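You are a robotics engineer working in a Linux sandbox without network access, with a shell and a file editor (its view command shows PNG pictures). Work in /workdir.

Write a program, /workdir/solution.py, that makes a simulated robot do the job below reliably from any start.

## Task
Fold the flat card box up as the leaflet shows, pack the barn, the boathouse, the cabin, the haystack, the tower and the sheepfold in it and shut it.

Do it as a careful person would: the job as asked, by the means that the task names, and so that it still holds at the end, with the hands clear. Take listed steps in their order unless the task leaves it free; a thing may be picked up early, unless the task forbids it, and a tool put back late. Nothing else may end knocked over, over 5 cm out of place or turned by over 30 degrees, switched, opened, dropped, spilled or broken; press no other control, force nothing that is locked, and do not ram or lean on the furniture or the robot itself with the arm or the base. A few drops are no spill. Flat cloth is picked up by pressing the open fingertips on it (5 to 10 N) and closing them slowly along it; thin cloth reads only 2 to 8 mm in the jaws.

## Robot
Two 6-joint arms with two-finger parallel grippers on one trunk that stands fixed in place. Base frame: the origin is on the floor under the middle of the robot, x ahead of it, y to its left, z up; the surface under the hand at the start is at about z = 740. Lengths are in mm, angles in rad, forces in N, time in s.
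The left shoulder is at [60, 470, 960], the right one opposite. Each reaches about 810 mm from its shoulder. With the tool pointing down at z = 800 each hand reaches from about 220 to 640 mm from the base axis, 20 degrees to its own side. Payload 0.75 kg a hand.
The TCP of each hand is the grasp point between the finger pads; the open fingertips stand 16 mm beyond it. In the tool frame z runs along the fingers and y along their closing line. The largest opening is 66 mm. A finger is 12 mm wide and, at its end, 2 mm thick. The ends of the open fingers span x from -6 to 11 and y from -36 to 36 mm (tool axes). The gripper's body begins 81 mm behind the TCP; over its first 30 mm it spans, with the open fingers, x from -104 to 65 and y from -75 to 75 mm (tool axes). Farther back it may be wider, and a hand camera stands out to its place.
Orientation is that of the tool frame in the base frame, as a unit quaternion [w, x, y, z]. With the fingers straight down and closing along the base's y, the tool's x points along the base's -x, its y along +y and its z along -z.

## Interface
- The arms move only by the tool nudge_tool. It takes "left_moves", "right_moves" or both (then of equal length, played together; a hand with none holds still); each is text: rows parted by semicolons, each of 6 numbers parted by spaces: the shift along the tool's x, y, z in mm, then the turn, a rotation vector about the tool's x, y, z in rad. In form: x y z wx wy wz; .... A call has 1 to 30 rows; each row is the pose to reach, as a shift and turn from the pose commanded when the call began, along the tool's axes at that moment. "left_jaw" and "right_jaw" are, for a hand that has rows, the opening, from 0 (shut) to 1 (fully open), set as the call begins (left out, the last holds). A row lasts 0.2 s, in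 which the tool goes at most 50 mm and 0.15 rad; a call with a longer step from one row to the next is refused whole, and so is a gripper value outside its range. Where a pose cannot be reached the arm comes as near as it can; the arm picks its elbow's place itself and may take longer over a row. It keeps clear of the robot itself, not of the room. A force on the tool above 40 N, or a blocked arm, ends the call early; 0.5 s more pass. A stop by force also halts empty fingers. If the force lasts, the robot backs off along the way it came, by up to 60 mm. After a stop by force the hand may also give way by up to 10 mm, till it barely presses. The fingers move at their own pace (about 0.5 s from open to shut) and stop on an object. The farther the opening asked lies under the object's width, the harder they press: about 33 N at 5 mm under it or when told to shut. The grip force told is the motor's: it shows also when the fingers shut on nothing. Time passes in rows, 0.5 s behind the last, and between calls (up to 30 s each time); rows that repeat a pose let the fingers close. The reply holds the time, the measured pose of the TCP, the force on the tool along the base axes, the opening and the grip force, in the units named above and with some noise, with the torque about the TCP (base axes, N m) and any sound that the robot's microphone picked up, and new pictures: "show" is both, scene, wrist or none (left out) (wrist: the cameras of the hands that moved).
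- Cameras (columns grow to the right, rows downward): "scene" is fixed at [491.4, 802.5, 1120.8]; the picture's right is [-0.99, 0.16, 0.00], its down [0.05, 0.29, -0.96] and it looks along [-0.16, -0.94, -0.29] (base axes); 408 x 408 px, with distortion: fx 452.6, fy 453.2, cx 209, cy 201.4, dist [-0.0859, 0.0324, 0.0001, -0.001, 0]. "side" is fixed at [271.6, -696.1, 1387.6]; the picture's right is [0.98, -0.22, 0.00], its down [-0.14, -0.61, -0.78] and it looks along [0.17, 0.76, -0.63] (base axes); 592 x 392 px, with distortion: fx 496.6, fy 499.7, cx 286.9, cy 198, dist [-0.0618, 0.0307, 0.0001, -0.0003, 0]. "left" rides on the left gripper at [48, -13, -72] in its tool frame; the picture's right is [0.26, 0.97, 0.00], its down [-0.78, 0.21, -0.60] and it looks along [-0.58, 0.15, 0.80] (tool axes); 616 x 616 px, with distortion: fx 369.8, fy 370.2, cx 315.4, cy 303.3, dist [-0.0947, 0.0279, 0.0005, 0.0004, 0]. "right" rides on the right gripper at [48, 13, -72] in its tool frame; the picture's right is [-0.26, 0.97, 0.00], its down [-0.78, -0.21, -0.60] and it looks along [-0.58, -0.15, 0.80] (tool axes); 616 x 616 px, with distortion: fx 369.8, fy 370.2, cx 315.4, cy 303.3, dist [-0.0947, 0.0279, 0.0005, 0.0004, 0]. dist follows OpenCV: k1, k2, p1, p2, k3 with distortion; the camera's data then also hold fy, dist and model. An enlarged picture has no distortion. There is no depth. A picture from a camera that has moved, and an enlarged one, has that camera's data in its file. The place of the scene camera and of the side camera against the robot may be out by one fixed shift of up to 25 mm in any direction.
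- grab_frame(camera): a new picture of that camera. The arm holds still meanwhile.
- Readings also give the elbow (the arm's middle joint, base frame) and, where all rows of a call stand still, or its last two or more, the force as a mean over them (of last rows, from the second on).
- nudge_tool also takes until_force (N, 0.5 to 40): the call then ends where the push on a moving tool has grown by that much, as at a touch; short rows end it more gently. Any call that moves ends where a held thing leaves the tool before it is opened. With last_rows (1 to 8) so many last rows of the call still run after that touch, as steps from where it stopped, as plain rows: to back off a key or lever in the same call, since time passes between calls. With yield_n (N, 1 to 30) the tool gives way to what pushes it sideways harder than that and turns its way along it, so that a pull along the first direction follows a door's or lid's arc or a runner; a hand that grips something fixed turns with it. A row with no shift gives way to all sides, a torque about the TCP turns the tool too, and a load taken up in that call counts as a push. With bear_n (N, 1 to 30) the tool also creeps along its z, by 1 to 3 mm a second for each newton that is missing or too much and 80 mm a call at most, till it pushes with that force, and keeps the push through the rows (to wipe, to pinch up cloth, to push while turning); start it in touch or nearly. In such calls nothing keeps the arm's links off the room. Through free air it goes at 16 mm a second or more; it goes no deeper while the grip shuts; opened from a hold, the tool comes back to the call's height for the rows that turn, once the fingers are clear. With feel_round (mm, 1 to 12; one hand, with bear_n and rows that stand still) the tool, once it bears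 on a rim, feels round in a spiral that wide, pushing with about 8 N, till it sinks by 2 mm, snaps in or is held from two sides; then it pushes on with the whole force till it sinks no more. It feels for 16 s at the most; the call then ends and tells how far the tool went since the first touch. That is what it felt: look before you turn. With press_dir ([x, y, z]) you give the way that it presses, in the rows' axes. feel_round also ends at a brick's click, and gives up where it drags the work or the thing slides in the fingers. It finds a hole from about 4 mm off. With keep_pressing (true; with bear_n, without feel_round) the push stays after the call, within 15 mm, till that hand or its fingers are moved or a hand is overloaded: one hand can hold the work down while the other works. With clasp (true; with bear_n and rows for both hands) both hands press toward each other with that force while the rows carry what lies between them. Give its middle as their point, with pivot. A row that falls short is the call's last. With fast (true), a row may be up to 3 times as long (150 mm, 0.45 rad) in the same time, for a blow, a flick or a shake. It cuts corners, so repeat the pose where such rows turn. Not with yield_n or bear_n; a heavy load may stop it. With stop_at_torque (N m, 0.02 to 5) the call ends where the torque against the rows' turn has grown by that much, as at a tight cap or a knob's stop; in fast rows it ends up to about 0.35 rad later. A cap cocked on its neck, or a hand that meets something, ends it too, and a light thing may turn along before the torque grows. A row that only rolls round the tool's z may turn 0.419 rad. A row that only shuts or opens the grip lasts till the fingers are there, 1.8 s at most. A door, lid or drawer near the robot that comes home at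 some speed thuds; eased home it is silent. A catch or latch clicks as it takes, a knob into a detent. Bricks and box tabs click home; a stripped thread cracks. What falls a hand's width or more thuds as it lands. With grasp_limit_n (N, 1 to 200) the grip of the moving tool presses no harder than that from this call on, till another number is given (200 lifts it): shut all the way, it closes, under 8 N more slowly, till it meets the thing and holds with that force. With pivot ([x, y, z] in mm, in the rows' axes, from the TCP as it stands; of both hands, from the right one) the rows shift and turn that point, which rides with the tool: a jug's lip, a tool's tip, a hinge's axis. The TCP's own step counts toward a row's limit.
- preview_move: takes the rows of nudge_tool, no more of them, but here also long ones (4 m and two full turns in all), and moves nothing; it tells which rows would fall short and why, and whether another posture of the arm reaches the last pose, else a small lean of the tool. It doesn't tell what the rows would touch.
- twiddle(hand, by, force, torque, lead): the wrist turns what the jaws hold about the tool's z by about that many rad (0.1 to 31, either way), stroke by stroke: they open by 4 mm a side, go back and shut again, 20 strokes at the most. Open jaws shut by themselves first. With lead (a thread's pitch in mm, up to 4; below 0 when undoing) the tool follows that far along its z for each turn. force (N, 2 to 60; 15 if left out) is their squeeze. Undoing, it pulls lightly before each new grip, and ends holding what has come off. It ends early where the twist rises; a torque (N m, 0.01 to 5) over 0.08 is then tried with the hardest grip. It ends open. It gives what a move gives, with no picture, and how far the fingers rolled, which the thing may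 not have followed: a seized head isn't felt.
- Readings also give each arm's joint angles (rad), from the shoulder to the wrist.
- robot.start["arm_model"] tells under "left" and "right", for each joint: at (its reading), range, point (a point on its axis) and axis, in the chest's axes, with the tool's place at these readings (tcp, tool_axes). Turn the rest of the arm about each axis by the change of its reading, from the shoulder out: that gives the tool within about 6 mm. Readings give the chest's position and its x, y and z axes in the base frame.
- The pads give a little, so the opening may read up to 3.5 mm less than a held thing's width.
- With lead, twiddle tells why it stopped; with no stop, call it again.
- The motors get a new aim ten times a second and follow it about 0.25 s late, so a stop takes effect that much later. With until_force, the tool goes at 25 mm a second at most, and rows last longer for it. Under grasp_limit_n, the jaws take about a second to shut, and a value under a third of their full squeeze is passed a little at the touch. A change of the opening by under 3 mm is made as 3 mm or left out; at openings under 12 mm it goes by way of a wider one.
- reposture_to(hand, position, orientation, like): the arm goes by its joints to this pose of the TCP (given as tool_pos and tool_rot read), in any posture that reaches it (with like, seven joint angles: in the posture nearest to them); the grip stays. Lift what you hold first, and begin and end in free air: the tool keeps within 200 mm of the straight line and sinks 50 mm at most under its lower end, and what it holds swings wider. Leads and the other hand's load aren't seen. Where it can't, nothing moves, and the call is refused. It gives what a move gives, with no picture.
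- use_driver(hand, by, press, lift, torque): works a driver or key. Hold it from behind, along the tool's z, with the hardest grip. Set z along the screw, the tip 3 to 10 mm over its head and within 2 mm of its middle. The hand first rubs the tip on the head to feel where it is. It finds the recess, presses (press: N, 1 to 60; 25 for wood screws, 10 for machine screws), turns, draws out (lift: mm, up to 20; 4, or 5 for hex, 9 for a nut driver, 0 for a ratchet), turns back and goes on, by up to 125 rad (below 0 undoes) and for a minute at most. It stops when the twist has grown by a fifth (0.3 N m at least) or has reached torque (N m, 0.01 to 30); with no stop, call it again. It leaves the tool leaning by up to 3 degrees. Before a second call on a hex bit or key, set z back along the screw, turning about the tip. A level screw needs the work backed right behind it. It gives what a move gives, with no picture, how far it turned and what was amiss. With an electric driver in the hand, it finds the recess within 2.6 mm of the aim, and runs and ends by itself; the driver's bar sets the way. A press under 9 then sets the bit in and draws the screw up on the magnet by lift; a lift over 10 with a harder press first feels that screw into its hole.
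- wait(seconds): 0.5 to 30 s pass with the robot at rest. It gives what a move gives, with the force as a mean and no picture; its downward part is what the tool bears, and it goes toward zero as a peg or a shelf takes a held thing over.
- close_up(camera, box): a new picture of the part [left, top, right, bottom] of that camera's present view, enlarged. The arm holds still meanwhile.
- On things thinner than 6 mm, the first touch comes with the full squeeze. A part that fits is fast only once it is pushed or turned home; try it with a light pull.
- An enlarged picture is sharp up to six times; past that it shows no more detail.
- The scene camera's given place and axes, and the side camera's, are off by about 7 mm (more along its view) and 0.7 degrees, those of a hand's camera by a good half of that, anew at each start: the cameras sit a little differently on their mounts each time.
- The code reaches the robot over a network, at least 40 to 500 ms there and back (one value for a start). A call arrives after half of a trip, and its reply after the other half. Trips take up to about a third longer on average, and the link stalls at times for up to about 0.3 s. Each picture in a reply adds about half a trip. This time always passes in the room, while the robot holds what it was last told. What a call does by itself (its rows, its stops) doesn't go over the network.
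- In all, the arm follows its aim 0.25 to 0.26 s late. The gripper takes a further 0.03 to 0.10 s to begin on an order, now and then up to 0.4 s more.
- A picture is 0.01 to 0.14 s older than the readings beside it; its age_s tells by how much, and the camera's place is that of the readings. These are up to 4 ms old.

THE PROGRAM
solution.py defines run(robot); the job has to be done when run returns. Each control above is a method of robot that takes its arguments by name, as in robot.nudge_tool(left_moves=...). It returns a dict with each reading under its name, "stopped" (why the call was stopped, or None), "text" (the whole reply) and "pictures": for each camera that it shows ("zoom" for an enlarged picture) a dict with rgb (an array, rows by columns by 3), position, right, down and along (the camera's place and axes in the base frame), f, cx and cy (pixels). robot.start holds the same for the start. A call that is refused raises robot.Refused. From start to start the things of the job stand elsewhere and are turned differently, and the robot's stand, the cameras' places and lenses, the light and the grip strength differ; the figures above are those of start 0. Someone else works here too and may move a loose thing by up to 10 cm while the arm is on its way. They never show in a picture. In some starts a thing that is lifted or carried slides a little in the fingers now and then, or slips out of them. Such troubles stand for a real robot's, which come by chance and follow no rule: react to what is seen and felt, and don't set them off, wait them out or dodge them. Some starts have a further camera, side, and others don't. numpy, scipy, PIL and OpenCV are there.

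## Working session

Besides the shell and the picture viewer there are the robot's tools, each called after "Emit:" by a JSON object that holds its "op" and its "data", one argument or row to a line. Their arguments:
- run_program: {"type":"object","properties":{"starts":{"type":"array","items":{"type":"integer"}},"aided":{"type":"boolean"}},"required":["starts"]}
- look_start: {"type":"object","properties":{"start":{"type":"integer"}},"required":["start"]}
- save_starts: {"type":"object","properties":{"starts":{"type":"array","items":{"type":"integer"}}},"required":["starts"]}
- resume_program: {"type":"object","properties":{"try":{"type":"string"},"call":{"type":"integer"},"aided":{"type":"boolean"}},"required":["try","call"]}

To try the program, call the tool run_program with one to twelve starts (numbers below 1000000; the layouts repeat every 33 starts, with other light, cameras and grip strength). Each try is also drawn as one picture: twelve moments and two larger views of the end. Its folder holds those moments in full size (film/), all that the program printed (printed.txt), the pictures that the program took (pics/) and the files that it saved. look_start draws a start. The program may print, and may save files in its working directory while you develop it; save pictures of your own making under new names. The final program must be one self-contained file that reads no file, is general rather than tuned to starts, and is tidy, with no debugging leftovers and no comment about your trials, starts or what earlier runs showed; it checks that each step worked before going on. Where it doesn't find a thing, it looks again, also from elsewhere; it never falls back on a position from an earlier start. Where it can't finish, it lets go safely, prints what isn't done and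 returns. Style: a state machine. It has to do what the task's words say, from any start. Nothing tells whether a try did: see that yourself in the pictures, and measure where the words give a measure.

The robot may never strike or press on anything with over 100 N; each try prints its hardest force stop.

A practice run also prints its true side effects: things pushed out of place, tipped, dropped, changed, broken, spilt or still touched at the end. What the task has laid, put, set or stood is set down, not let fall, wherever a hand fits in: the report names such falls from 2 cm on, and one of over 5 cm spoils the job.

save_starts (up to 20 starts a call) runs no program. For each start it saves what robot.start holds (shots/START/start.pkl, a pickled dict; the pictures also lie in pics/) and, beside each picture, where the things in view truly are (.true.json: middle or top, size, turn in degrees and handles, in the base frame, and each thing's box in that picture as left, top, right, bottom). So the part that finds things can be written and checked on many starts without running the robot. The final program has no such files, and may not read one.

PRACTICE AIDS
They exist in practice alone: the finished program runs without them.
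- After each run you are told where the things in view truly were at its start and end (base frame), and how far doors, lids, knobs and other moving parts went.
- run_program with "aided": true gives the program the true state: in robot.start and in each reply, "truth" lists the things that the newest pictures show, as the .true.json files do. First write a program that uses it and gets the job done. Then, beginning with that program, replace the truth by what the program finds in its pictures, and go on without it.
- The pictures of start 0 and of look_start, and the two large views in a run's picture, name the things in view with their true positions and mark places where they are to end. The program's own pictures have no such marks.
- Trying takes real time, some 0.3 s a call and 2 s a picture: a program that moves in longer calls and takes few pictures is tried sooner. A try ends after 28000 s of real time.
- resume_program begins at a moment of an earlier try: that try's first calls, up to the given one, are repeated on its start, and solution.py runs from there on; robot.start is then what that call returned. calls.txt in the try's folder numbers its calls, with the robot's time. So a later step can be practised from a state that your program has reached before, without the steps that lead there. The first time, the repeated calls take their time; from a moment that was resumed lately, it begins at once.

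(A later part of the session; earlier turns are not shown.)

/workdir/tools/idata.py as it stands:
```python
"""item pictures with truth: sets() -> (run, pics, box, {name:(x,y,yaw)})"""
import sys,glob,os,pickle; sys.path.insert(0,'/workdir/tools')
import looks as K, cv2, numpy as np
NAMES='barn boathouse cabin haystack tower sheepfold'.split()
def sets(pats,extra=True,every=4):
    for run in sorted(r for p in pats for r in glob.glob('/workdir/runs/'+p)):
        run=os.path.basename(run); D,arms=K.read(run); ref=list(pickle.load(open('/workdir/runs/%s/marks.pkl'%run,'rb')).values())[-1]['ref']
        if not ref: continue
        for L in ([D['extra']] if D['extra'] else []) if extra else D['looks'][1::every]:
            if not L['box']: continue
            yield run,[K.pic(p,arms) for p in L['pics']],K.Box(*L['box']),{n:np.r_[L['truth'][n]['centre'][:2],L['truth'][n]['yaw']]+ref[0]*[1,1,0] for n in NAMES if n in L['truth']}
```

View /workdir/v/a.png

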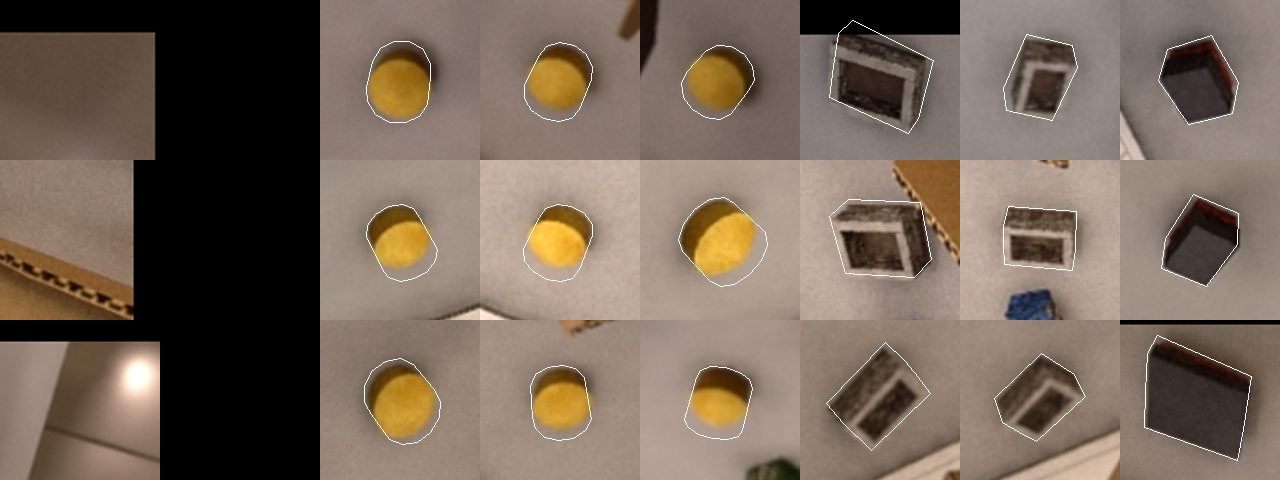

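```bash
cd /workdir && cat mk2.sh && wc -l fin/*.py && cat fin/a_geom.py fin/b_arm.py
```

```text
#!/bin/bash
cd /workdir; out=""; for f in "$@"; do out="$out $(ls fin/$f*.py | head -1)"; done; cat $out > solution.py; python3 -m py_compile solution.py
  137 fin/a_geom.py
  267 fin/b_arm.py
  134 fin/c_box.py
  279 fin/d_see.py
  402 fin/e_fold.py
  266 fin/f_things.py
    2 fin/g1.py
   12 fin/g2.py
  203 fin/h_job.py
   82 fin/z_dev.py
 1784 total
"""Fold a flat postal box, pack six model buildings in it and shut it.

Lengths are in mm and angles in degrees, apart from joint angles (rad).  The box frame has its
origin under the middle of the box's floor, y towards the lid and z up.
"""
from collections import namedtuple

import cv2
import numpy as np
from scipy.spatial import cKDTree
from scipy.spatial.transform import Rotation

HANDS = ("left", "right")
TABLE_Z = 740.0
X, Y, Z = np.eye(3)
NO_FORCE = np.zeros(3)


class Trouble(Exception):
    """A step cannot go on as planned."""


# ------------------------------------------------------------------------------------ geometry

def vec(*values):
    return np.array(values, float)


def unit(v):
    v = np.asarray(v, float)
    return v / np.maximum(np.linalg.norm(v, axis=-1, keepdims=True), 1e-9)


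def cos(degrees):
    return np.cos(np.radians(degrees))


def sin(degrees):
    return np.sin(np.radians(degrees))


def angle_of(x, y):
    return np.degrees(np.arctan2(y, x))


def rotation(rotvec):
    return cv2.Rodrigues(np.asarray(rotvec, float))[0]


def rotvec_of(matrix):
    return Rotation.from_matrix(matrix).as_rotvec()


def turn(axis, degrees):
    return rotation(axis * np.radians(degrees))


def pose(rot=np.eye(3), position=(0, 0, 0)):
    matrix = np.eye(4)
    matrix[:3, :3] = rot
    matrix[:3, 3] = position
    return matrix


def shift(x, y, z):
    return pose(position=(x, y, z))


def on_table(x, y, yaw):
    return pose(turn(Z, yaw), (x, y, TABLE_Z))


def yaw_of(p):
    return angle_of(p[0, 0], p[1, 0])


def inverse(p):
    return pose(p[:3, :3].T, -p[:3, :3].T @ p[:3, 3])


def apply(p, points):
    return np.asarray(points, float) @ p[:3, :3].T + p[:3, 3]


def twist(v):
    """The pose of a small motion: three turns (degrees), then three shifts."""
    return pose(rotation(np.radians(v[:3])), v[3:6])


def twist_of(p):
    return np.r_[np.degrees(rotvec_of(p[:3, :3])), p[:3, 3]]


def blend(a, b, share):
    rot = a[:3, :3] @ rotation(share * rotvec_of(a[:3, :3].T @ b[:3, :3]))
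    return pose(rot, a[:3, 3] + share * (b[:3, 3] - a[:3, 3]))


def gap(a, b):
    """Distance (mm) and angle (rad) between two poses."""
    return np.linalg.norm(a[:3, 3] - b[:3, 3]), np.linalg.norm(rotvec_of(a[:3, :3].T @ b[:3, :3]))


def tool(fingers, camera_side):
    """Tool orientation from the way the fingers point and the side its camera is on."""
    z = unit(fingers)
    x = unit(np.asarray(camera_side, float) - z * (z @ camera_side))
    return np.column_stack([x, np.cross(z, x), z])


def lean(towards_x, towards_y):
    """Straight down, with the fingertips swung so many degrees towards +x and +y."""
    return unit([np.tan(np.radians(towards_x)), np.tan(np.radians(towards_y)), -1])


def in_xy(degrees):
    return vec(cos(degrees), sin(degrees), 0)


def in_yz(degrees):
    return vec(0, cos(degrees), sin(degrees))



def robust_step(misses, start, prior, spread, scale):
    """One Gauss-Newton step from start towards no misses and the prior; misses beyond scale count less.

    Returns the new values and their information matrix.
    """
    now = misses(start)
    slopes = np.column_stack([(misses(start + 1e-3 * way) - now) / 1e-3 for way in np.eye(len(start))])
    step = np.zeros(len(start))
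    for widening in (4, 2, 1, 1, 1):
        weighted = slopes.T / (1 + ((now + slopes @ step) / (scale * widening)) ** 2)
        information = weighted @ slopes + np.diag(spread ** -2.0)
        step = -np.linalg.solve(information, weighted @ now + (start - prior) / spread ** 2)
    return start + step, information

# ---------------------------------------------------------------------------------------- arms

JOINTS = [0, 1, 3, 4, 5, 6]
UPPER_ARM, ELBOW_BEND = np.hypot(60, 300), np.arctan2(60, 300)
FOREARM, WRIST_TO_TCP, WRIST_REACH = 300.0, 199.8, 603.0
OPEN = 66.0
JOINT_STIFFNESS = vec(127, 260, 230, 40, 130, 15)      # N m / rad


def fingertip(finger=0, width=0.0):
    """A fingertip in the tool frame; finger is +1 or -1 along y, 0 for the middle."""
    return vec(2.5, finger * width / 2, 16)


def tip_at(rot, point, finger=0, width=0.0):
    return pose(rot, np.asarray(point, float) - rot @ fingertip(finger, width))


def finger_towards(rot, direction):
    return 1 if rot[:, 1] @ direction > 0 else -1


class Arm:
    """Kinematics of one arm, what has been learnt of its errors, and its present aim."""

    def __init__(self, name, start):
        model = start["arm_model"][name]
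        self.name = name
        self.sign = np.sign(model["axis"][0][2])
        self.limits = np.array(model["range"])[JOINTS] + [0.03, -0.03]
        self.shoulder = vec(60, -470 * self.sign, 960)
        self.take(start)
        self.given_mount = inverse(self.reading) @ camera_pose(start["pictures"][name])
        self.set_errors(np.zeros(18))
        self.drift = np.zeros(6)        # the way each joint moved last, -1 to 1
        self.grey = None                # how its camera shows the colour of the table
        self.stand_still()

    def set_errors(self, errors):
        """Offsets of the six joints' readings, a twist of the camera's mount, and one of the arm's base."""
        self.errors = errors
        self.offset = np.radians(errors[:6])
        self.mount = self.given_mount @ twist(errors[6:12])
        self.base = shift(*self.shoulder) @ twist(errors[12:]) @ shift(*-self.shoulder)

    def take(self, reply):
        w, x, y, z = reply[self.name + "_tool_rot"]
        self.reading = pose(Rotation.from_quat([x, y, z, w]).as_matrix(), reply[self.name + "_tool_pos"])
        self.joints = self.solve(self.reading)[0]
        self.width = reply[self.name + "_gripper_width"]

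    def stand_still(self):
        self.command, self.aim, self.push = self.reading, self.joints, NO_FORCE

    def true_pose(self, joints):
        return self.base @ self.chain(joints + self.offset)[0]

    def chain(self, q):
        """Tool pose, joint axes and points on them."""
        base = rotation(Z * self.sign * q[0])
        elbow = self.shoulder + UPPER_ARM * (base @ rotation(Y * (q[1] + ELBOW_BEND)))[:, 2]
        fore = base @ rotation(Y * (q[1] + q[2]))
        wrist = elbow + FOREARM * fore[:, 2]
        rolled = fore @ rotation(Z * self.sign * q[3])
        rot = rolled @ rotation(Y * q[4]) @ rotation(Z * self.sign * q[5])
        axes = np.array([Z * self.sign, base[:, 1], base[:, 1],
                         self.sign * fore[:, 2], rolled[:, 1], self.sign * rot[:, 2]])
        points = np.array([self.shoulder, self.shoulder, elbow, wrist, wrist, wrist])
        return pose(rot, wrist + WRIST_TO_TCP * rot[:, 2]), axes, points

    def solve(self, goal):
        """Joint angles for a tool pose, and the distance from the shoulder to the wrist."""
        v = goal[:3, 3] - WRIST_TO_TCP * goal[:3, 2] - self.shoulder
        span = np.linalg.norm(v)
        bend = np.arccos(np.clip((span ** 2 - UPPER_ARM ** 2 - FOREARM ** 2) / (2 * UPPER_ARM * FOREARM), -1, 1))
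        pitch = (np.arctan2(np.hypot(v[0], v[1]), v[2]) - ELBOW_BEND
                 - np.arctan2(FOREARM * np.sin(bend), UPPER_ARM + FOREARM * np.cos(bend)))
        heading = np.arctan2(v[1], v[0])
        w = (rotation(Z * heading) @ rotation(Y * (pitch + bend + ELBOW_BEND))).T @ goal[:3, :3]
        return vec(self.sign * heading, pitch, bend + ELBOW_BEND, self.sign * np.arctan2(w[1, 2], w[0, 2]),
                   np.arccos(np.clip(w[2, 2], -1, 1)), self.sign * np.arctan2(w[2, 1], -w[2, 0])), span

    def reach(self, goal):
        """Joint readings for a true tool pose, and the room (about mm) left to the arm's limits."""
        q, span = self.solve(inverse(self.base) @ goal)
        q = q - self.offset
        inside = np.minimum(q - self.limits[:, 0], self.limits[:, 1] - q).min()
        return q, min(WRIST_REACH - span, 200 * inside)

    def commands(self, goals, pushes, frozen):
        """Poses to command so that the soft, sticky joints end at the goals, pushing as asked."""
        solved = [self.reach(goal) for goal in goals]
        if min(room for _, room in solved) < -2:
            raise Trouble(f"the {self.name} arm cannot reach")
        out = []
        for (q, _), push in zip(solved, pushes):
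            if not frozen:
                self.drift = np.clip(self.drift + (q - self.aim) / np.radians(0.08), -1, 1)
            self.aim, self.push = q, push
            tcp, axes, points = self.chain(q + self.offset)
            give = np.cross(axes, tcp[:3, 3] - points) @ push / 1000 / JOINT_STIFFNESS
            out.append(self.chain(q + self.lag(tcp, points) + give)[0])
        return out

    def lag(self, tcp, points):
        """How far friction keeps each joint behind its command; the shoulder's grows with the reach."""
        lever = np.linalg.norm((0.5 * (tcp[:3, 3] + points[3]) - self.shoulder)[:2])
        raising = np.clip(1.25 + (lever - 430) * 0.0058, 1.0, 2.2)
        friction = vec(0.17, (raising + 0.7) / 2, 0.47, 0.28, 0.3, 0.33)
        return np.radians(vec(0, (0.7 - raising) / 2, 0, 0, 0, 0) + friction * self.drift)


def camera_pose(picture):
    u, _, vt = np.linalg.svd(np.column_stack([picture["right"], picture["down"], picture["along"]]))
    return pose(u @ vt, picture["position"])


class Rig:
    """Both arms.  Poses and forces are given in the frame `self.frame`."""

    def __init__(self, robot):
        self.robot = robot
        self.arms = {hand: Arm(hand, robot.start) for hand in HANDS}
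        self.frame = np.eye(4)
        self.clicks = 0

    def call(self, name, **arguments):
        try:
            reply = getattr(self.robot, name)(**arguments)
        except self.robot.Refused as refusal:
            raise Trouble(f"{name} was refused: {refusal}") from None
        for arm in self.arms.values():
            arm.take(reply)
        self.clicks += reply.get("text", "").count("click")
        return reply

    def wait(self, seconds):
        self.call("wait", seconds=seconds)

    def pose(self, hand):
        """Where the tool is."""
        arm = self.arms[hand]
        return inverse(self.frame) @ arm.true_pose(arm.joints)

    def aim(self, hand):
        """Where the tool was last sent."""
        arm = self.arms[hand]
        return inverse(self.frame) @ arm.true_pose(arm.aim)

    def tip(self, hand, finger=0):
        return apply(self.pose(hand), fingertip(finger, self.arms[hand].width))

    def play(self, commands, jaws, **options):
        """Send commanded poses, a row each; returns why the robot stopped, if it did."""
        count = len(next(iter(commands.values())))
        for first in range(0, count, 30):
            arguments = dict(options)
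            for hand, poses in commands.items():
                back = inverse(self.arms[hand].command)
                steps = [back @ p for p in poses[first:first + 30]]
                arguments[hand + "_moves"] = ";".join(
                    "%.2f %.2f %.2f %.4f %.4f %.4f" % (*s[:3, 3], *rotvec_of(s[:3, :3])) for s in steps)
                if hand in jaws and first == 0:
                    arguments[hand + "_jaw"] = float(np.clip(jaws[hand] / OPEN, 0, 1))
            reply = self.call("nudge_tool", **arguments)
            for hand, poses in commands.items():
                self.arms[hand].command = poses[first:first + 30][-1]
            if reply.get("stopped"):
                return reply["stopped"]
        return None

    def rows(self, commands):
        """The commands with rows put in wherever a step is longer than the robot allows."""
        last = {hand: self.arms[hand].command for hand in commands}
        out = {hand: [] for hand in commands}
        for row in zip(*commands.values()):
            gaps = np.array([gap(last[hand], p) for hand, p in zip(commands, row)])
            count = max(1, int(np.ceil((gaps / [48, 0.145]).max())))
            for hand, p in zip(commands, row):
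                out[hand] += [blend(last[hand], p, (i + 1) / count) for i in range(count)]
                last[hand] = p
        return out

    def move_both(self, ways, jaws=None, step=20.0, swing=0.1, rest=0, frozen=False, **options):
        """Move hands together through poses or (pose, force) pairs, `step` mm and `swing` rad a row."""
        goals, pushes = {hand: [] for hand in ways}, {hand: [] for hand in ways}
        now = {hand: (self.frame @ self.aim(hand), self.arms[hand].push) for hand in ways}
        for way in zip(*ways.values()):
            way = [w if isinstance(w, tuple) else (w, NO_FORCE) for w in way]
            then = {hand: (self.frame @ p, self.frame[:3, :3] @ f) for hand, (p, f) in zip(ways, way)}
            sizes = np.array([(*gap(now[h][0], then[h][0]), np.linalg.norm(then[h][1] - now[h][1])) for h in ways])
            count = max(1, int(np.ceil((sizes / [step, swing, 3.0]).max())))
            for hand in ways:
                (p0, f0), (p1, f1) = now[hand], then[hand]
                for share in np.arange(1, count + 1) / count:
                    goals[hand].append(blend(p0, p1, share))
                    pushes[hand].append(f0 + share * (f1 - f0))
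            now = then
        commands = {hand: self.arms[hand].commands(goals[hand], pushes[hand], frozen) for hand in ways}
        commands = self.rows({hand: poses + poses[-1:] * rest for hand, poses in commands.items()})
        stopped = self.play(commands, jaws or {}, **options)
        if stopped:
            self.after_stop(ways)
        return stopped

    def after_stop(self, moved):
        """A stop makes the measured poses the commanded ones; a hand that was pressing presses again."""
        for hand, arm in self.arms.items():
            wanted = arm.command
            if hand in moved or not arm.push.any():
                arm.stand_still()
            else:
                arm.command = arm.reading
                self.play({hand: [blend(arm.reading, wanted, share) for share in (0.25, 0.5, 0.75, 1)]}, {})

    def move(self, hand, *ways, jaw=None, **options):
        """One hand.  Springy card that shifts between the jaws stops the call: it is then finished."""
        stopped = self.move_both({hand: ways}, {} if jaw is None else {hand: jaw}, **options)
        if stopped and "held thing" in stopped:
            self.move_both({hand: ways[-1:]}, **options)
        return stopped

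    def rise(self, hand, height):
        """Stop pushing, then go straight up till the fingertips are at least that high."""
        here = self.aim(hand)
        ways = [self.within_reach(hand, shift(0, 0, max(0, height - self.tip(hand)[2])) @ here)]
        if self.arms[hand].push.any():
            ways.insert(0, self.pose(hand))
        self.move(hand, *ways, step=30)

    def within_reach(self, hand, goal):
        """The pose, drawn towards the shoulder as far as it has to be."""
        arm, goal = self.arms[hand], self.frame @ goal
        for _ in range(60):
            if arm.solve(inverse(arm.base) @ goal)[1] < WRIST_REACH - 6:
                break
            goal = shift(*5 * unit((arm.shoulder - goal[:3, 3]) * [1, 1, 0])) @ goal
        return inverse(self.frame) @ goal

    def route(self, hand, start, goal, count=6):
        """Poses on a way that goes joint by joint, no lower than its lower end."""
        arm = self.arms[hand]
        first, last = (arm.reach(self.frame @ p)[0] for p in (start, goal))
        poses = [inverse(self.frame) @ arm.true_pose(first + (last - first) * i / count) for i in range(1, count)]
        raised = [shift(0, 0, max(0, min(start[2, 3], goal[2, 3]) - p[2, 3])) @ p for p in poses]
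        return [r if arm.reach(self.frame @ r)[1] > 5 else p for r, p in zip(raised, poses)] + [goal]

    def travel(self, goals, jaws=None):
        """Through free air, to the goals or to poses near them in reach."""
        ways = {hand: self.route(hand, self.aim(hand), self.within_reach(hand, goal)) for hand, goal in goals.items()}
        if self.move_both(ways, jaws, step=44, swing=0.14):
            raise Trouble("a hand met something on its way")

    def viewpoint(self, hand, rot, target, distance):
        """The tool pose from which the camera sees the target clear of the fingers."""
        mount = self.arms[hand].mount
        return pose(rot, np.asarray(target, float) - rot @ (mount[:3, 3] + distance * unit(mount[:3, 2] - 0.4 * mount[:3, 1])))

    def snapshots(self, hands):
        reply = self.call("nudge_tool", show="wrist", **{hand + "_moves": "0 0 0 0 0 0" for hand in hands})
        return [Picture(reply["pictures"][hand], self.arms[hand]) for hand in hands]

    def photograph(self, views):
        """Take the hands to their views, each (orientation, target, distance), for a picture each."""
        self.travel({hand: self.viewpoint(hand, *view) for hand, view in views.items()}, dict.fromkeys(views, OPEN))
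        return self.snapshots(views)
```

```bash
cd /workdir && cat fin/f_things.py && cat tools/evp.py
```

```text
# ------------------------------------------------------------------------- the things to pack

# Sizes, and colours as (warm, green, light) against the table.  A thing's place is (x, y, yaw) in the base frame.
Thing = namedtuple("Thing", "length width height eaves colours")
THINGS = {
    "barn": Thing(38, 24, 24, 14, [(1.15, -0.3, -0.9), (0.9, -0.24, -1.4)]),
    "boathouse": Thing(34, 22, 24, 14, [(-0.66, -0.04, -0.6), (-0.4, -0.04, -1.1)]),
    "cabin": Thing(28, 20, 22, 13, [(0.05, 0.35, -0.55), (0.15, 0.27, -1.0)]),
    "haystack": Thing(28, 28, 24, 14, [(1.05, 0.37, 0.1), (1.15, 0.33, -0.6)]),
    "tower": Thing(30, 24, 22, 22, [(-0.02, -0.06, -0.8), (0.1, -0.06, -1.5)]),
    "sheepfold": Thing(34, 24, 17, 17, [(0.14, 0.01, -0.4), (0.26, 0.01, -0.9)]),
}
BACKGROUNDS = {
    "table": [(0, 0, 0), (0, 0, -0.3)],
    "card": [(0.42, 0.04, 0.1), (0.55, 0.05, -0.3), (0.68, 0.05, -0.8)],
    "paper": [(0.06, 0, 0.4)],
}


def corners_of(name):
    length, width, height, eaves, _ = THINGS[name]
    if length == width:
        return np.array([length / 2 * in_xy(a) + z * Z for a in range(0, 360, 30) for z in (0, eaves)] + [height * Z])
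    return np.array([(x * length / 2, y * width / 2, z) for x in (-1, 1)
                     for y, z in ((-1, 0), (1, 0), (-1, eaves), (1, eaves), (0, height))])


def likenesses(picture):
    """For each thing and background, how much each pixel has its colour (0 to 1)."""
    grey = (np.abs(picture.warm) < 0.06) & (np.abs(picture.green) < 0.03) & (picture.clear > 0)
    level = np.percentile(picture.light[grey if grey.any() else ...], 40)
    scale = np.float32([1, 3, 0.55])
    pixels = cv2.GaussianBlur(np.dstack([picture.warm, picture.green, picture.light - level]), (0, 0), 1) * scale
    colours = {**{name: thing.colours for name, thing in THINGS.items()}, **BACKGROUNDS}
    near = {name: sum(1 / (0.003 + np.sum((pixels - np.float32(c) * scale) ** 2, axis=2)) ** 2 for c in shades)
            for name, shades in colours.items()}
    total = sum(near.values())
    shares = {name: (value / total).astype(np.float32) for name, value in near.items()}
    variance = cv2.blur(picture.light ** 2, (9, 9)) - cv2.blur(picture.light, (9, 9)) ** 2
    shares["sheepfold"] *= np.clip(variance / 0.06 ** 2, 0, 1)      # it is of rough stone
    shares["tower"] += 0.5 * shares["barn"]                         # it has a red foot
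    return shares


class Survey:
    """What some pictures show of the table round the box and of the box's floor."""

    def __init__(self, box):
        self.box, self.pictures, self.shares = box, [], []
        self.xs, self.ys = np.arange(220, 860, 4.0), np.arange(-480, 440, 4.0)
        self.views = []

    def add(self, pictures):
        for picture in pictures:
            self.pictures.append(picture)
            self.shares.append(likenesses(picture))
            self.views.append(self.view(picture, grid(self.xs, self.ys, TABLE_Z + 11)))
        return self

    def view(self, picture, points):
        """Pixels of a grid of points, and weights that grow with nearness and are 0 where a point is hidden."""
        eye = picture.camera()[:3, 3]
        pixels, distance = picture.project(points), np.linalg.norm(points - eye, axis=2)
        unhidden = self.box.depths(eye, points.reshape(-1, 3)).reshape(distance.shape) > distance
        weights = sample(picture.clear, pixels) * unhidden * (eye[2] - TABLE_Z) * 300 / distance ** 2
        return pixels, weights.astype(np.float32)

    def spots(self, name):
        """Where the thing's colour forms a spot of about its size, the likeliest first."""
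        total = weight = 0
        for shares, (pixels, weights) in zip(self.shares, self.views):
            like = sample(shares[name], pixels) * (weights > 0)
            weights = cv2.blur(weights, (5, 5))
            total = total + weights * (cv2.blur(like, (5, 5)) - cv2.blur(like, (17, 17)))
            weight = weight + weights
        scores = (total / (weight + 0.3)).astype(np.float32)
        rows, columns = np.nonzero((scores >= cv2.dilate(scores, np.ones((9, 9)))) & (scores > 0.1))
        return [vec(self.xs[columns[i]], self.ys[rows[i]]) for i in np.argsort(-scores[rows, columns])[:5]]

    def match(self, name, near):
        """The place near a point where the thing's outline fits best, and how well (0 to 1)."""
        thing, half, leeway = THINGS[name], 42, 14
        middle = vec(*near[:2], TABLE_Z + CARD * self.box.holds(near) + thing.height / 2)
        steps = np.arange(-half - leeway, half + leeway + 1)
        patches = []
        for picture, shares in zip(self.pictures, self.shares):
            pixels, weights = self.view(picture, middle + grid(steps, steps, 0))
            if weights[half:-half, half:-half].any():
                patches.append((picture.camera()[:3, 3] - middle, sample(shares[name], pixels) * weights, weights))
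        best = (None, 0)
        for yaw in range(0, 180, 6 if thing.length > thing.width else 180) if patches else []:
            corners = corners_of(name) @ turn(Z, yaw).T - thing.height / 2 * Z
            sums = 0
            for eye, like, weights in patches:
                cast = eye + (corners - eye) * eye[2] / (eye[2] - corners[:, 2:])
                inside = np.zeros((2 * half + 1,) * 2, np.float32)
                cv2.fillConvexPoly(inside, cv2.convexHull(np.int32(16 * (cast[:, :2] + half))), 1, shift=4)
                ring = cv2.dilate(inside, np.ones((11, 11))) - inside
                sums = sums + np.array([cv2.matchTemplate(image, shape / shape.sum(), cv2.TM_CCORR)
                                        for shape in (inside, ring) for image in (like, weights)])
            within = sums[0] / (np.maximum(sums[1], 0.8 * sums[1].max()) + 0.05)
            _, quality, _, cell = cv2.minMaxLoc(within - (sums[2] + 0.05) / (sums[3] + 0.05))
            if quality > best[1]:
                best = vec(*(middle[:2] + cell - leeway), yaw), quality
        return best

    def find(self):
        """The places of the things that show; of two that claim one place, the better fit has it."""
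        fits = [(*self.match(name, spot), name) for name in THINGS for spot in self.spots(name)]
        places = {}
        for place, quality, name in sorted(fits, key=lambda fit: -fit[1]):
            if quality > 0.42 and name not in places and all(
                    np.linalg.norm((place - other)[:2]) > 15 for other in places.values()):
                places[name] = place
        return places

    def furniture(self, places):
        """Points of space that pictures show taken, and through which none shows the bare table.

        On the left the table ends, so only paper counts there, not the floor of the room.
        """
        points = np.vstack([grid(self.xs[::2], self.ys[::2], TABLE_Z + z).reshape(-1, 3) for z in range(12, 200, 12)])
        taken = np.zeros(len(points))
        for picture, shares in zip(self.pictures, self.shares):
            pixels = picture.project(points)
            paper = cv2.morphologyEx(shares["paper"], cv2.MORPH_CLOSE, np.ones((45, 45)))
            shown = (sample(picture.clear, pixels) > 0.5) & np.isinf(self.box.depths(picture.camera()[:3, 3], points))
            keep = ~(shown & (sample(cv2.blur(shares["table"], (5, 5)), pixels) > 0.7))
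            taken += shown & ((sample(paper, pixels) > 0.5) | (points[:, 1] < self.box.place[1] - 120))
            points, taken = points[keep], taken[keep]
        points = points[taken >= 2]
        for x, y, _ in places.values():
            points = points[np.linalg.norm(points - (x, y, TABLE_Z + 12), axis=1) > 30]
        return points[cKDTree(points).query_ball_point(points, 15, return_length=True) >= 6]


# ------------------------------------------------------------------------------------- packing
# All poses here are in the base frame.  Costs weigh what makes a grasp unsure against how close it comes to things.

GRIP_POINT = vec(2.5, 0, 10)
SLOTS = np.array([(x, y) for x in (-44, 0, 44) for y in (-22, 30)])

# The hand as balls (x, y, z, radius, the room they want), in the tool frame; the finger is the one at +y, shut.
FINGER_BALLS = np.array([(x, 1 + 0.24 * min(s, 52), 16 - s, 1 + 0.24 * min(s, 52), 2.5 + 0.07 * s)
                         for s in (1, 5, 10, 16, 24, 34, 48, 68) for x in np.linspace(-2.5 - 0.2 * s, 6 + 0.04 * s, 4)])
BODY_BALLS = np.array([(x, y, -88, 18, 10) for x in (-18, 8) for y in np.linspace(-61, 61, 6)]
                      + [(46, y, -82, 20, 10) for y in (-5, 5)] + [(0, 0, z, 40, 10) for z in (-125, -160, -200)]
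                      + [(x, y, -112, 24, 10) for x in (-55, -78, -98) for y in (-8, 8)])

Grasp = namedtuple("Grasp", "cost name hand pose opening tilt")


def hull_points(name):
    corners = corners_of(name)
    return np.vstack([share * corners + (1 - share) * corner for corner in corners for share in (0.25, 0.5, 1)])


def cheapest(options, rest_of_cost):
    """The option (cost, ...) that is cheapest with the rest of its cost, which is only worked out where it matters."""
    best = (np.inf, None)
    for cost, *option in sorted(options, key=lambda option: option[0]):
        if cost >= best[0]:
            break
        best = min(best, (cost + rest_of_cost(best[0] - cost, *option), option), key=lambda pair: pair[0])
    return best


class Planner:
    """Plans how one thing is picked up and set down, with all else in the way."""

    def __init__(self, rig, box, furniture, places, name):
        self.rig, self.box, self.name, self.place = rig, box, name, places[name]
        self.others = [place for other, place in places.items() if other != name]
        things = [apply(shift(0, 0, CARD * box.holds(place)) @ on_table(*place), hull_points(other))
                  for other, place in places.items() if other != name]
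        self.obstacles = cKDTree(np.vstack([box.walls(), furniture, *things]))

    def cost(self, hand, poses, opening, limit=np.inf, load=np.zeros((0, 5))):
        """The cost of the worst of some poses: 25 where a ball touches; at the limit the rest is left out."""
        arm = self.rig.arms[hand]
        finger = FINGER_BALLS + (0, opening / 2, 0, 0, 0)
        balls = np.vstack([finger, finger * (1, -1, 1, 1, 1), load, BODY_BALLS])
        radii, wanted = np.vstack([balls[:, 3:], [(35, 10)] * 4]).T
        worst = 0
        for goal in poses:
            q, room = arm.reach(goal)
            if room < 5 or worst >= limit:
                return np.inf
            elbow, wrist = arm.chain(q + arm.offset)[2][2:4]
            centres = np.vstack([apply(goal, balls[:, :3]), np.linspace(wrist, elbow, 7)[1:5]])
            stand = np.hypot(np.maximum(centres[:, 0] - 180, 0), np.maximum(centres[:, 2] - 833, 0))
            distance = np.minimum(self.obstacles.query(centres, distance_upper_bound=55)[0] - 1.5, stand)
            distance = np.minimum(distance, np.where(wanted >= 10, centres[:, 2] - TABLE_Z, np.inf))
            closeness = np.clip(1 - (distance - radii) / wanted, 0, 4).max()
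            worst = max(worst, 25 * closeness ** 2 + 0.2 * max(0, 25 - room) + 8 * (q[4] < 0.2))
        return worst

    def grasp(self):
        """The best grasp: across or along the thing, tilted about the closing line, and skewed or rolled if it must be."""
        thing, (x, y, yaw) = THINGS[self.name], self.place
        if thing.length > thing.width:
            ways = [(yaw + across + skew, size + 0.3 * abs(skew), 0.02 * skew ** 2 + 2 * (across % 180 == 0))
                    for across, size in zip((0, 90, 180, 270), (thing.length, thing.width) * 2)
                    for skew in (0, -13, 13, -25, 25)]
        else:
            ways = [(heading, thing.width, 0) for heading in range(0, 360, 15)]

        def pose_of(heading, tilt, roll):
            rot = tool(-Z, in_xy(heading + 90)) @ turn(Y, tilt) @ turn(X, roll)
            height = 3 + 6 * cos(tilt) + 5 * sin(abs(tilt)) + 20 * sin(abs(roll)) + CARD * self.box.holds(self.place)
            return pose(rot, vec(x, y, TABLE_Z + height) - rot @ GRIP_POINT)

        def rest_of_cost(limit, hand, opening, *angles):
            there = pose_of(*angles)
            poses = [there] + [there @ shift(0, 0, -back) for back in (20, 80)] + [shift(0, 0, up) @ there for up in (30, 70)]
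            return self.cost(hand, poses, opening, limit)

        options = [(cost + 0.004 * tilt ** 2 + 0.04 * roll ** 2 + 4 * (play < 12) + (hand == "left"),
                    hand, size + play, heading, tilt, roll)
                   for hand in HANDS for heading, size, cost in ways for play in (16, 9)
                   for tilt in range(-48, 49, 8) for roll in (0, -12, 12)]
        cost, option = cheapest(options, rest_of_cost)
        return option and Grasp(cost, self.name, option[0], pose_of(*option[2:]), option[1], option[3])

    def load(self, grasp):
        """The held thing as balls in the tool frame."""
        length, width, height, *_ = THINGS[self.name]
        middles = [((length - width) / 2 * end, 0, height / 2) for end in (-1, 1)]
        return np.array([(*p, width / 2 + 1, 6) for p in apply(inverse(grasp.pose) @ on_table(*self.place), middles)])

    def set_down(self, grasp):
        """The tool pose that stands the held thing on a free spot of the box's floor, and the spot."""
        corners = apply(inverse(grasp.pose) @ on_table(*self.place), corners_of(self.name))
        load, opening = self.load(grasp), self.rig.arms[grasp.hand].width + 10

        def pose_of(spot, heading, untilt):
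            rot = turn(Z, heading) @ grasp.pose[:3, :3] @ turn(Y, untilt)
            turned = corners @ rot.T
            return pose(rot, vec(*(spot - turned.mean(axis=0))[:2], TABLE_Z + CARD + 0.5 - turned[:, 2].min()))

        def rest_of_cost(limit, *option):
            return self.cost(grasp.hand, [shift(0, 0, up) @ pose_of(*option) for up in (0, 25, 70)], opening, limit, load)

        spots = [(np.linalg.norm(SLOTS - spot[:2], axis=1).min(), apply(self.box.frame(), spot))
                 for spot in grid(np.linspace(-44, 44, 9), np.linspace(-22, 30, 5), 0).reshape(-1, 3)]
        options = [(0.5 * off + 0.015 * untilt ** 2 + 0.01 * abs(heading), spot, heading, untilt)
                   for off, spot in spots if all(np.linalg.norm((spot - other)[:2]) > 30 for other in self.others)
                   for heading in range(-180, 180, 15) for untilt in range(-24, 25, 8) if abs(grasp.tilt + untilt) <= 40]
        cost, option = cheapest(options, rest_of_cost)
        if not option:
            raise Trouble(f"there is no room for the {self.name}")
        return pose_of(*option), option[0]

    def carry(self, grasp, end):
        """The lowest free way from the grasp to above the end pose."""
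        def way(height):
            first, last = (self.rig.within_reach(grasp.hand, shift(0, 0, height) @ p) for p in (grasp.pose, end))
            return [first] + self.rig.route(grasp.hand, first, last, 14)

        def rest_of_cost(limit, height):
            return self.cost(grasp.hand, way(height), grasp.opening, limit, self.load(grasp))

        option = cheapest([(0.08 * height, height) for height in (70, 100, 130, 165, 200)], rest_of_cost)[1]
        return way(*option or [200])
"""plan the packing offline on recorded surveys"""
import sys,time; sys.path.insert(0,'/workdir/tools')
from idata import *
G=K.G; np.set_printoptions(precision=0,suppress=True,linewidth=200); ims=[]
def plan(arms,box,fur,places,quiet=False):
    rig=G['Rig'].__new__(G['Rig']); rig.arms=arms; rig.frame=np.eye(4); out=[]; places=dict(places)
    while True:
        t0=time.process_time(); Ps=[G['Planner'](rig,box,fur,places,n) for n in places if not box.holds(places[n])]
        if not Ps: break
        gs=[(p.grasp(),p) for p in Ps]; gs=[g for g in gs if g[0]]
        if not gs: out.append('NONE %s'%[(p.name,p.place) for p in Ps]); break
        g,p=min(gs,key=lambda g:g[0].cost); arms[g.hand].width=g.opening-16; end,spot=p.set_down(g); way=p.carry(g,end)
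        c2=p.cost(g.hand,[G['shift'](0,0,u)@end for u in (0,25,70)],g.opening-6,np.inf,p.load(g)); c3=p.cost(g.hand,way,g.opening,np.inf,p.load(g))
        rel=G['inverse'](g.pose)@G['on_table'](*p.place); T=end@rel; places[g.name]=np.r_[spot[:2],G['yaw_of'](T)]
        out.append('%s%s %s c%.0f t%d |c%.0f u%.0f |c%.0f h%.0f %.0fs'%(g.name[:3],p.place[:2],g.hand[0],g.cost,g.tilt,c2,np.degrees(np.arccos(min(T[2,2],1))),c3,way[0][2,3]-g.pose[2,3],time.process_time()-t0))
    return out
if __name__=='__main__':
  for run,P,box,T in sets(sys.argv[1].split(',')):
    S=G['Survey'](box).add(P); places=S.find(); t0=time.process_time(); fur=S.furniture(places); print(run,len(places),len(fur),'%.1fs'%(time.process_time()-t0))
    im=np.full((460,330,3),255,np.uint8)
    for q in sorted(fur.tolist()+box.walls()[::5].tolist(),key=lambda q:q[2]): h=int((q[2]-740)*1.25); cv2.circle(im,(int((q[0]-220)/2),int((440-q[1])/2)),2,(255-h,80,h),-1)
    for q in places.values(): cv2.circle(im,(int((q[0]-220)/2),int((440-q[1])/2)),7,(0,160,0),2)
    ims.append(im); print('\n'.join(plan({p.arm.name:p.arm for p in P},box,fur,places)))
  cv2.imwrite('/workdir/v/a.png',np.hstack(ims))
```

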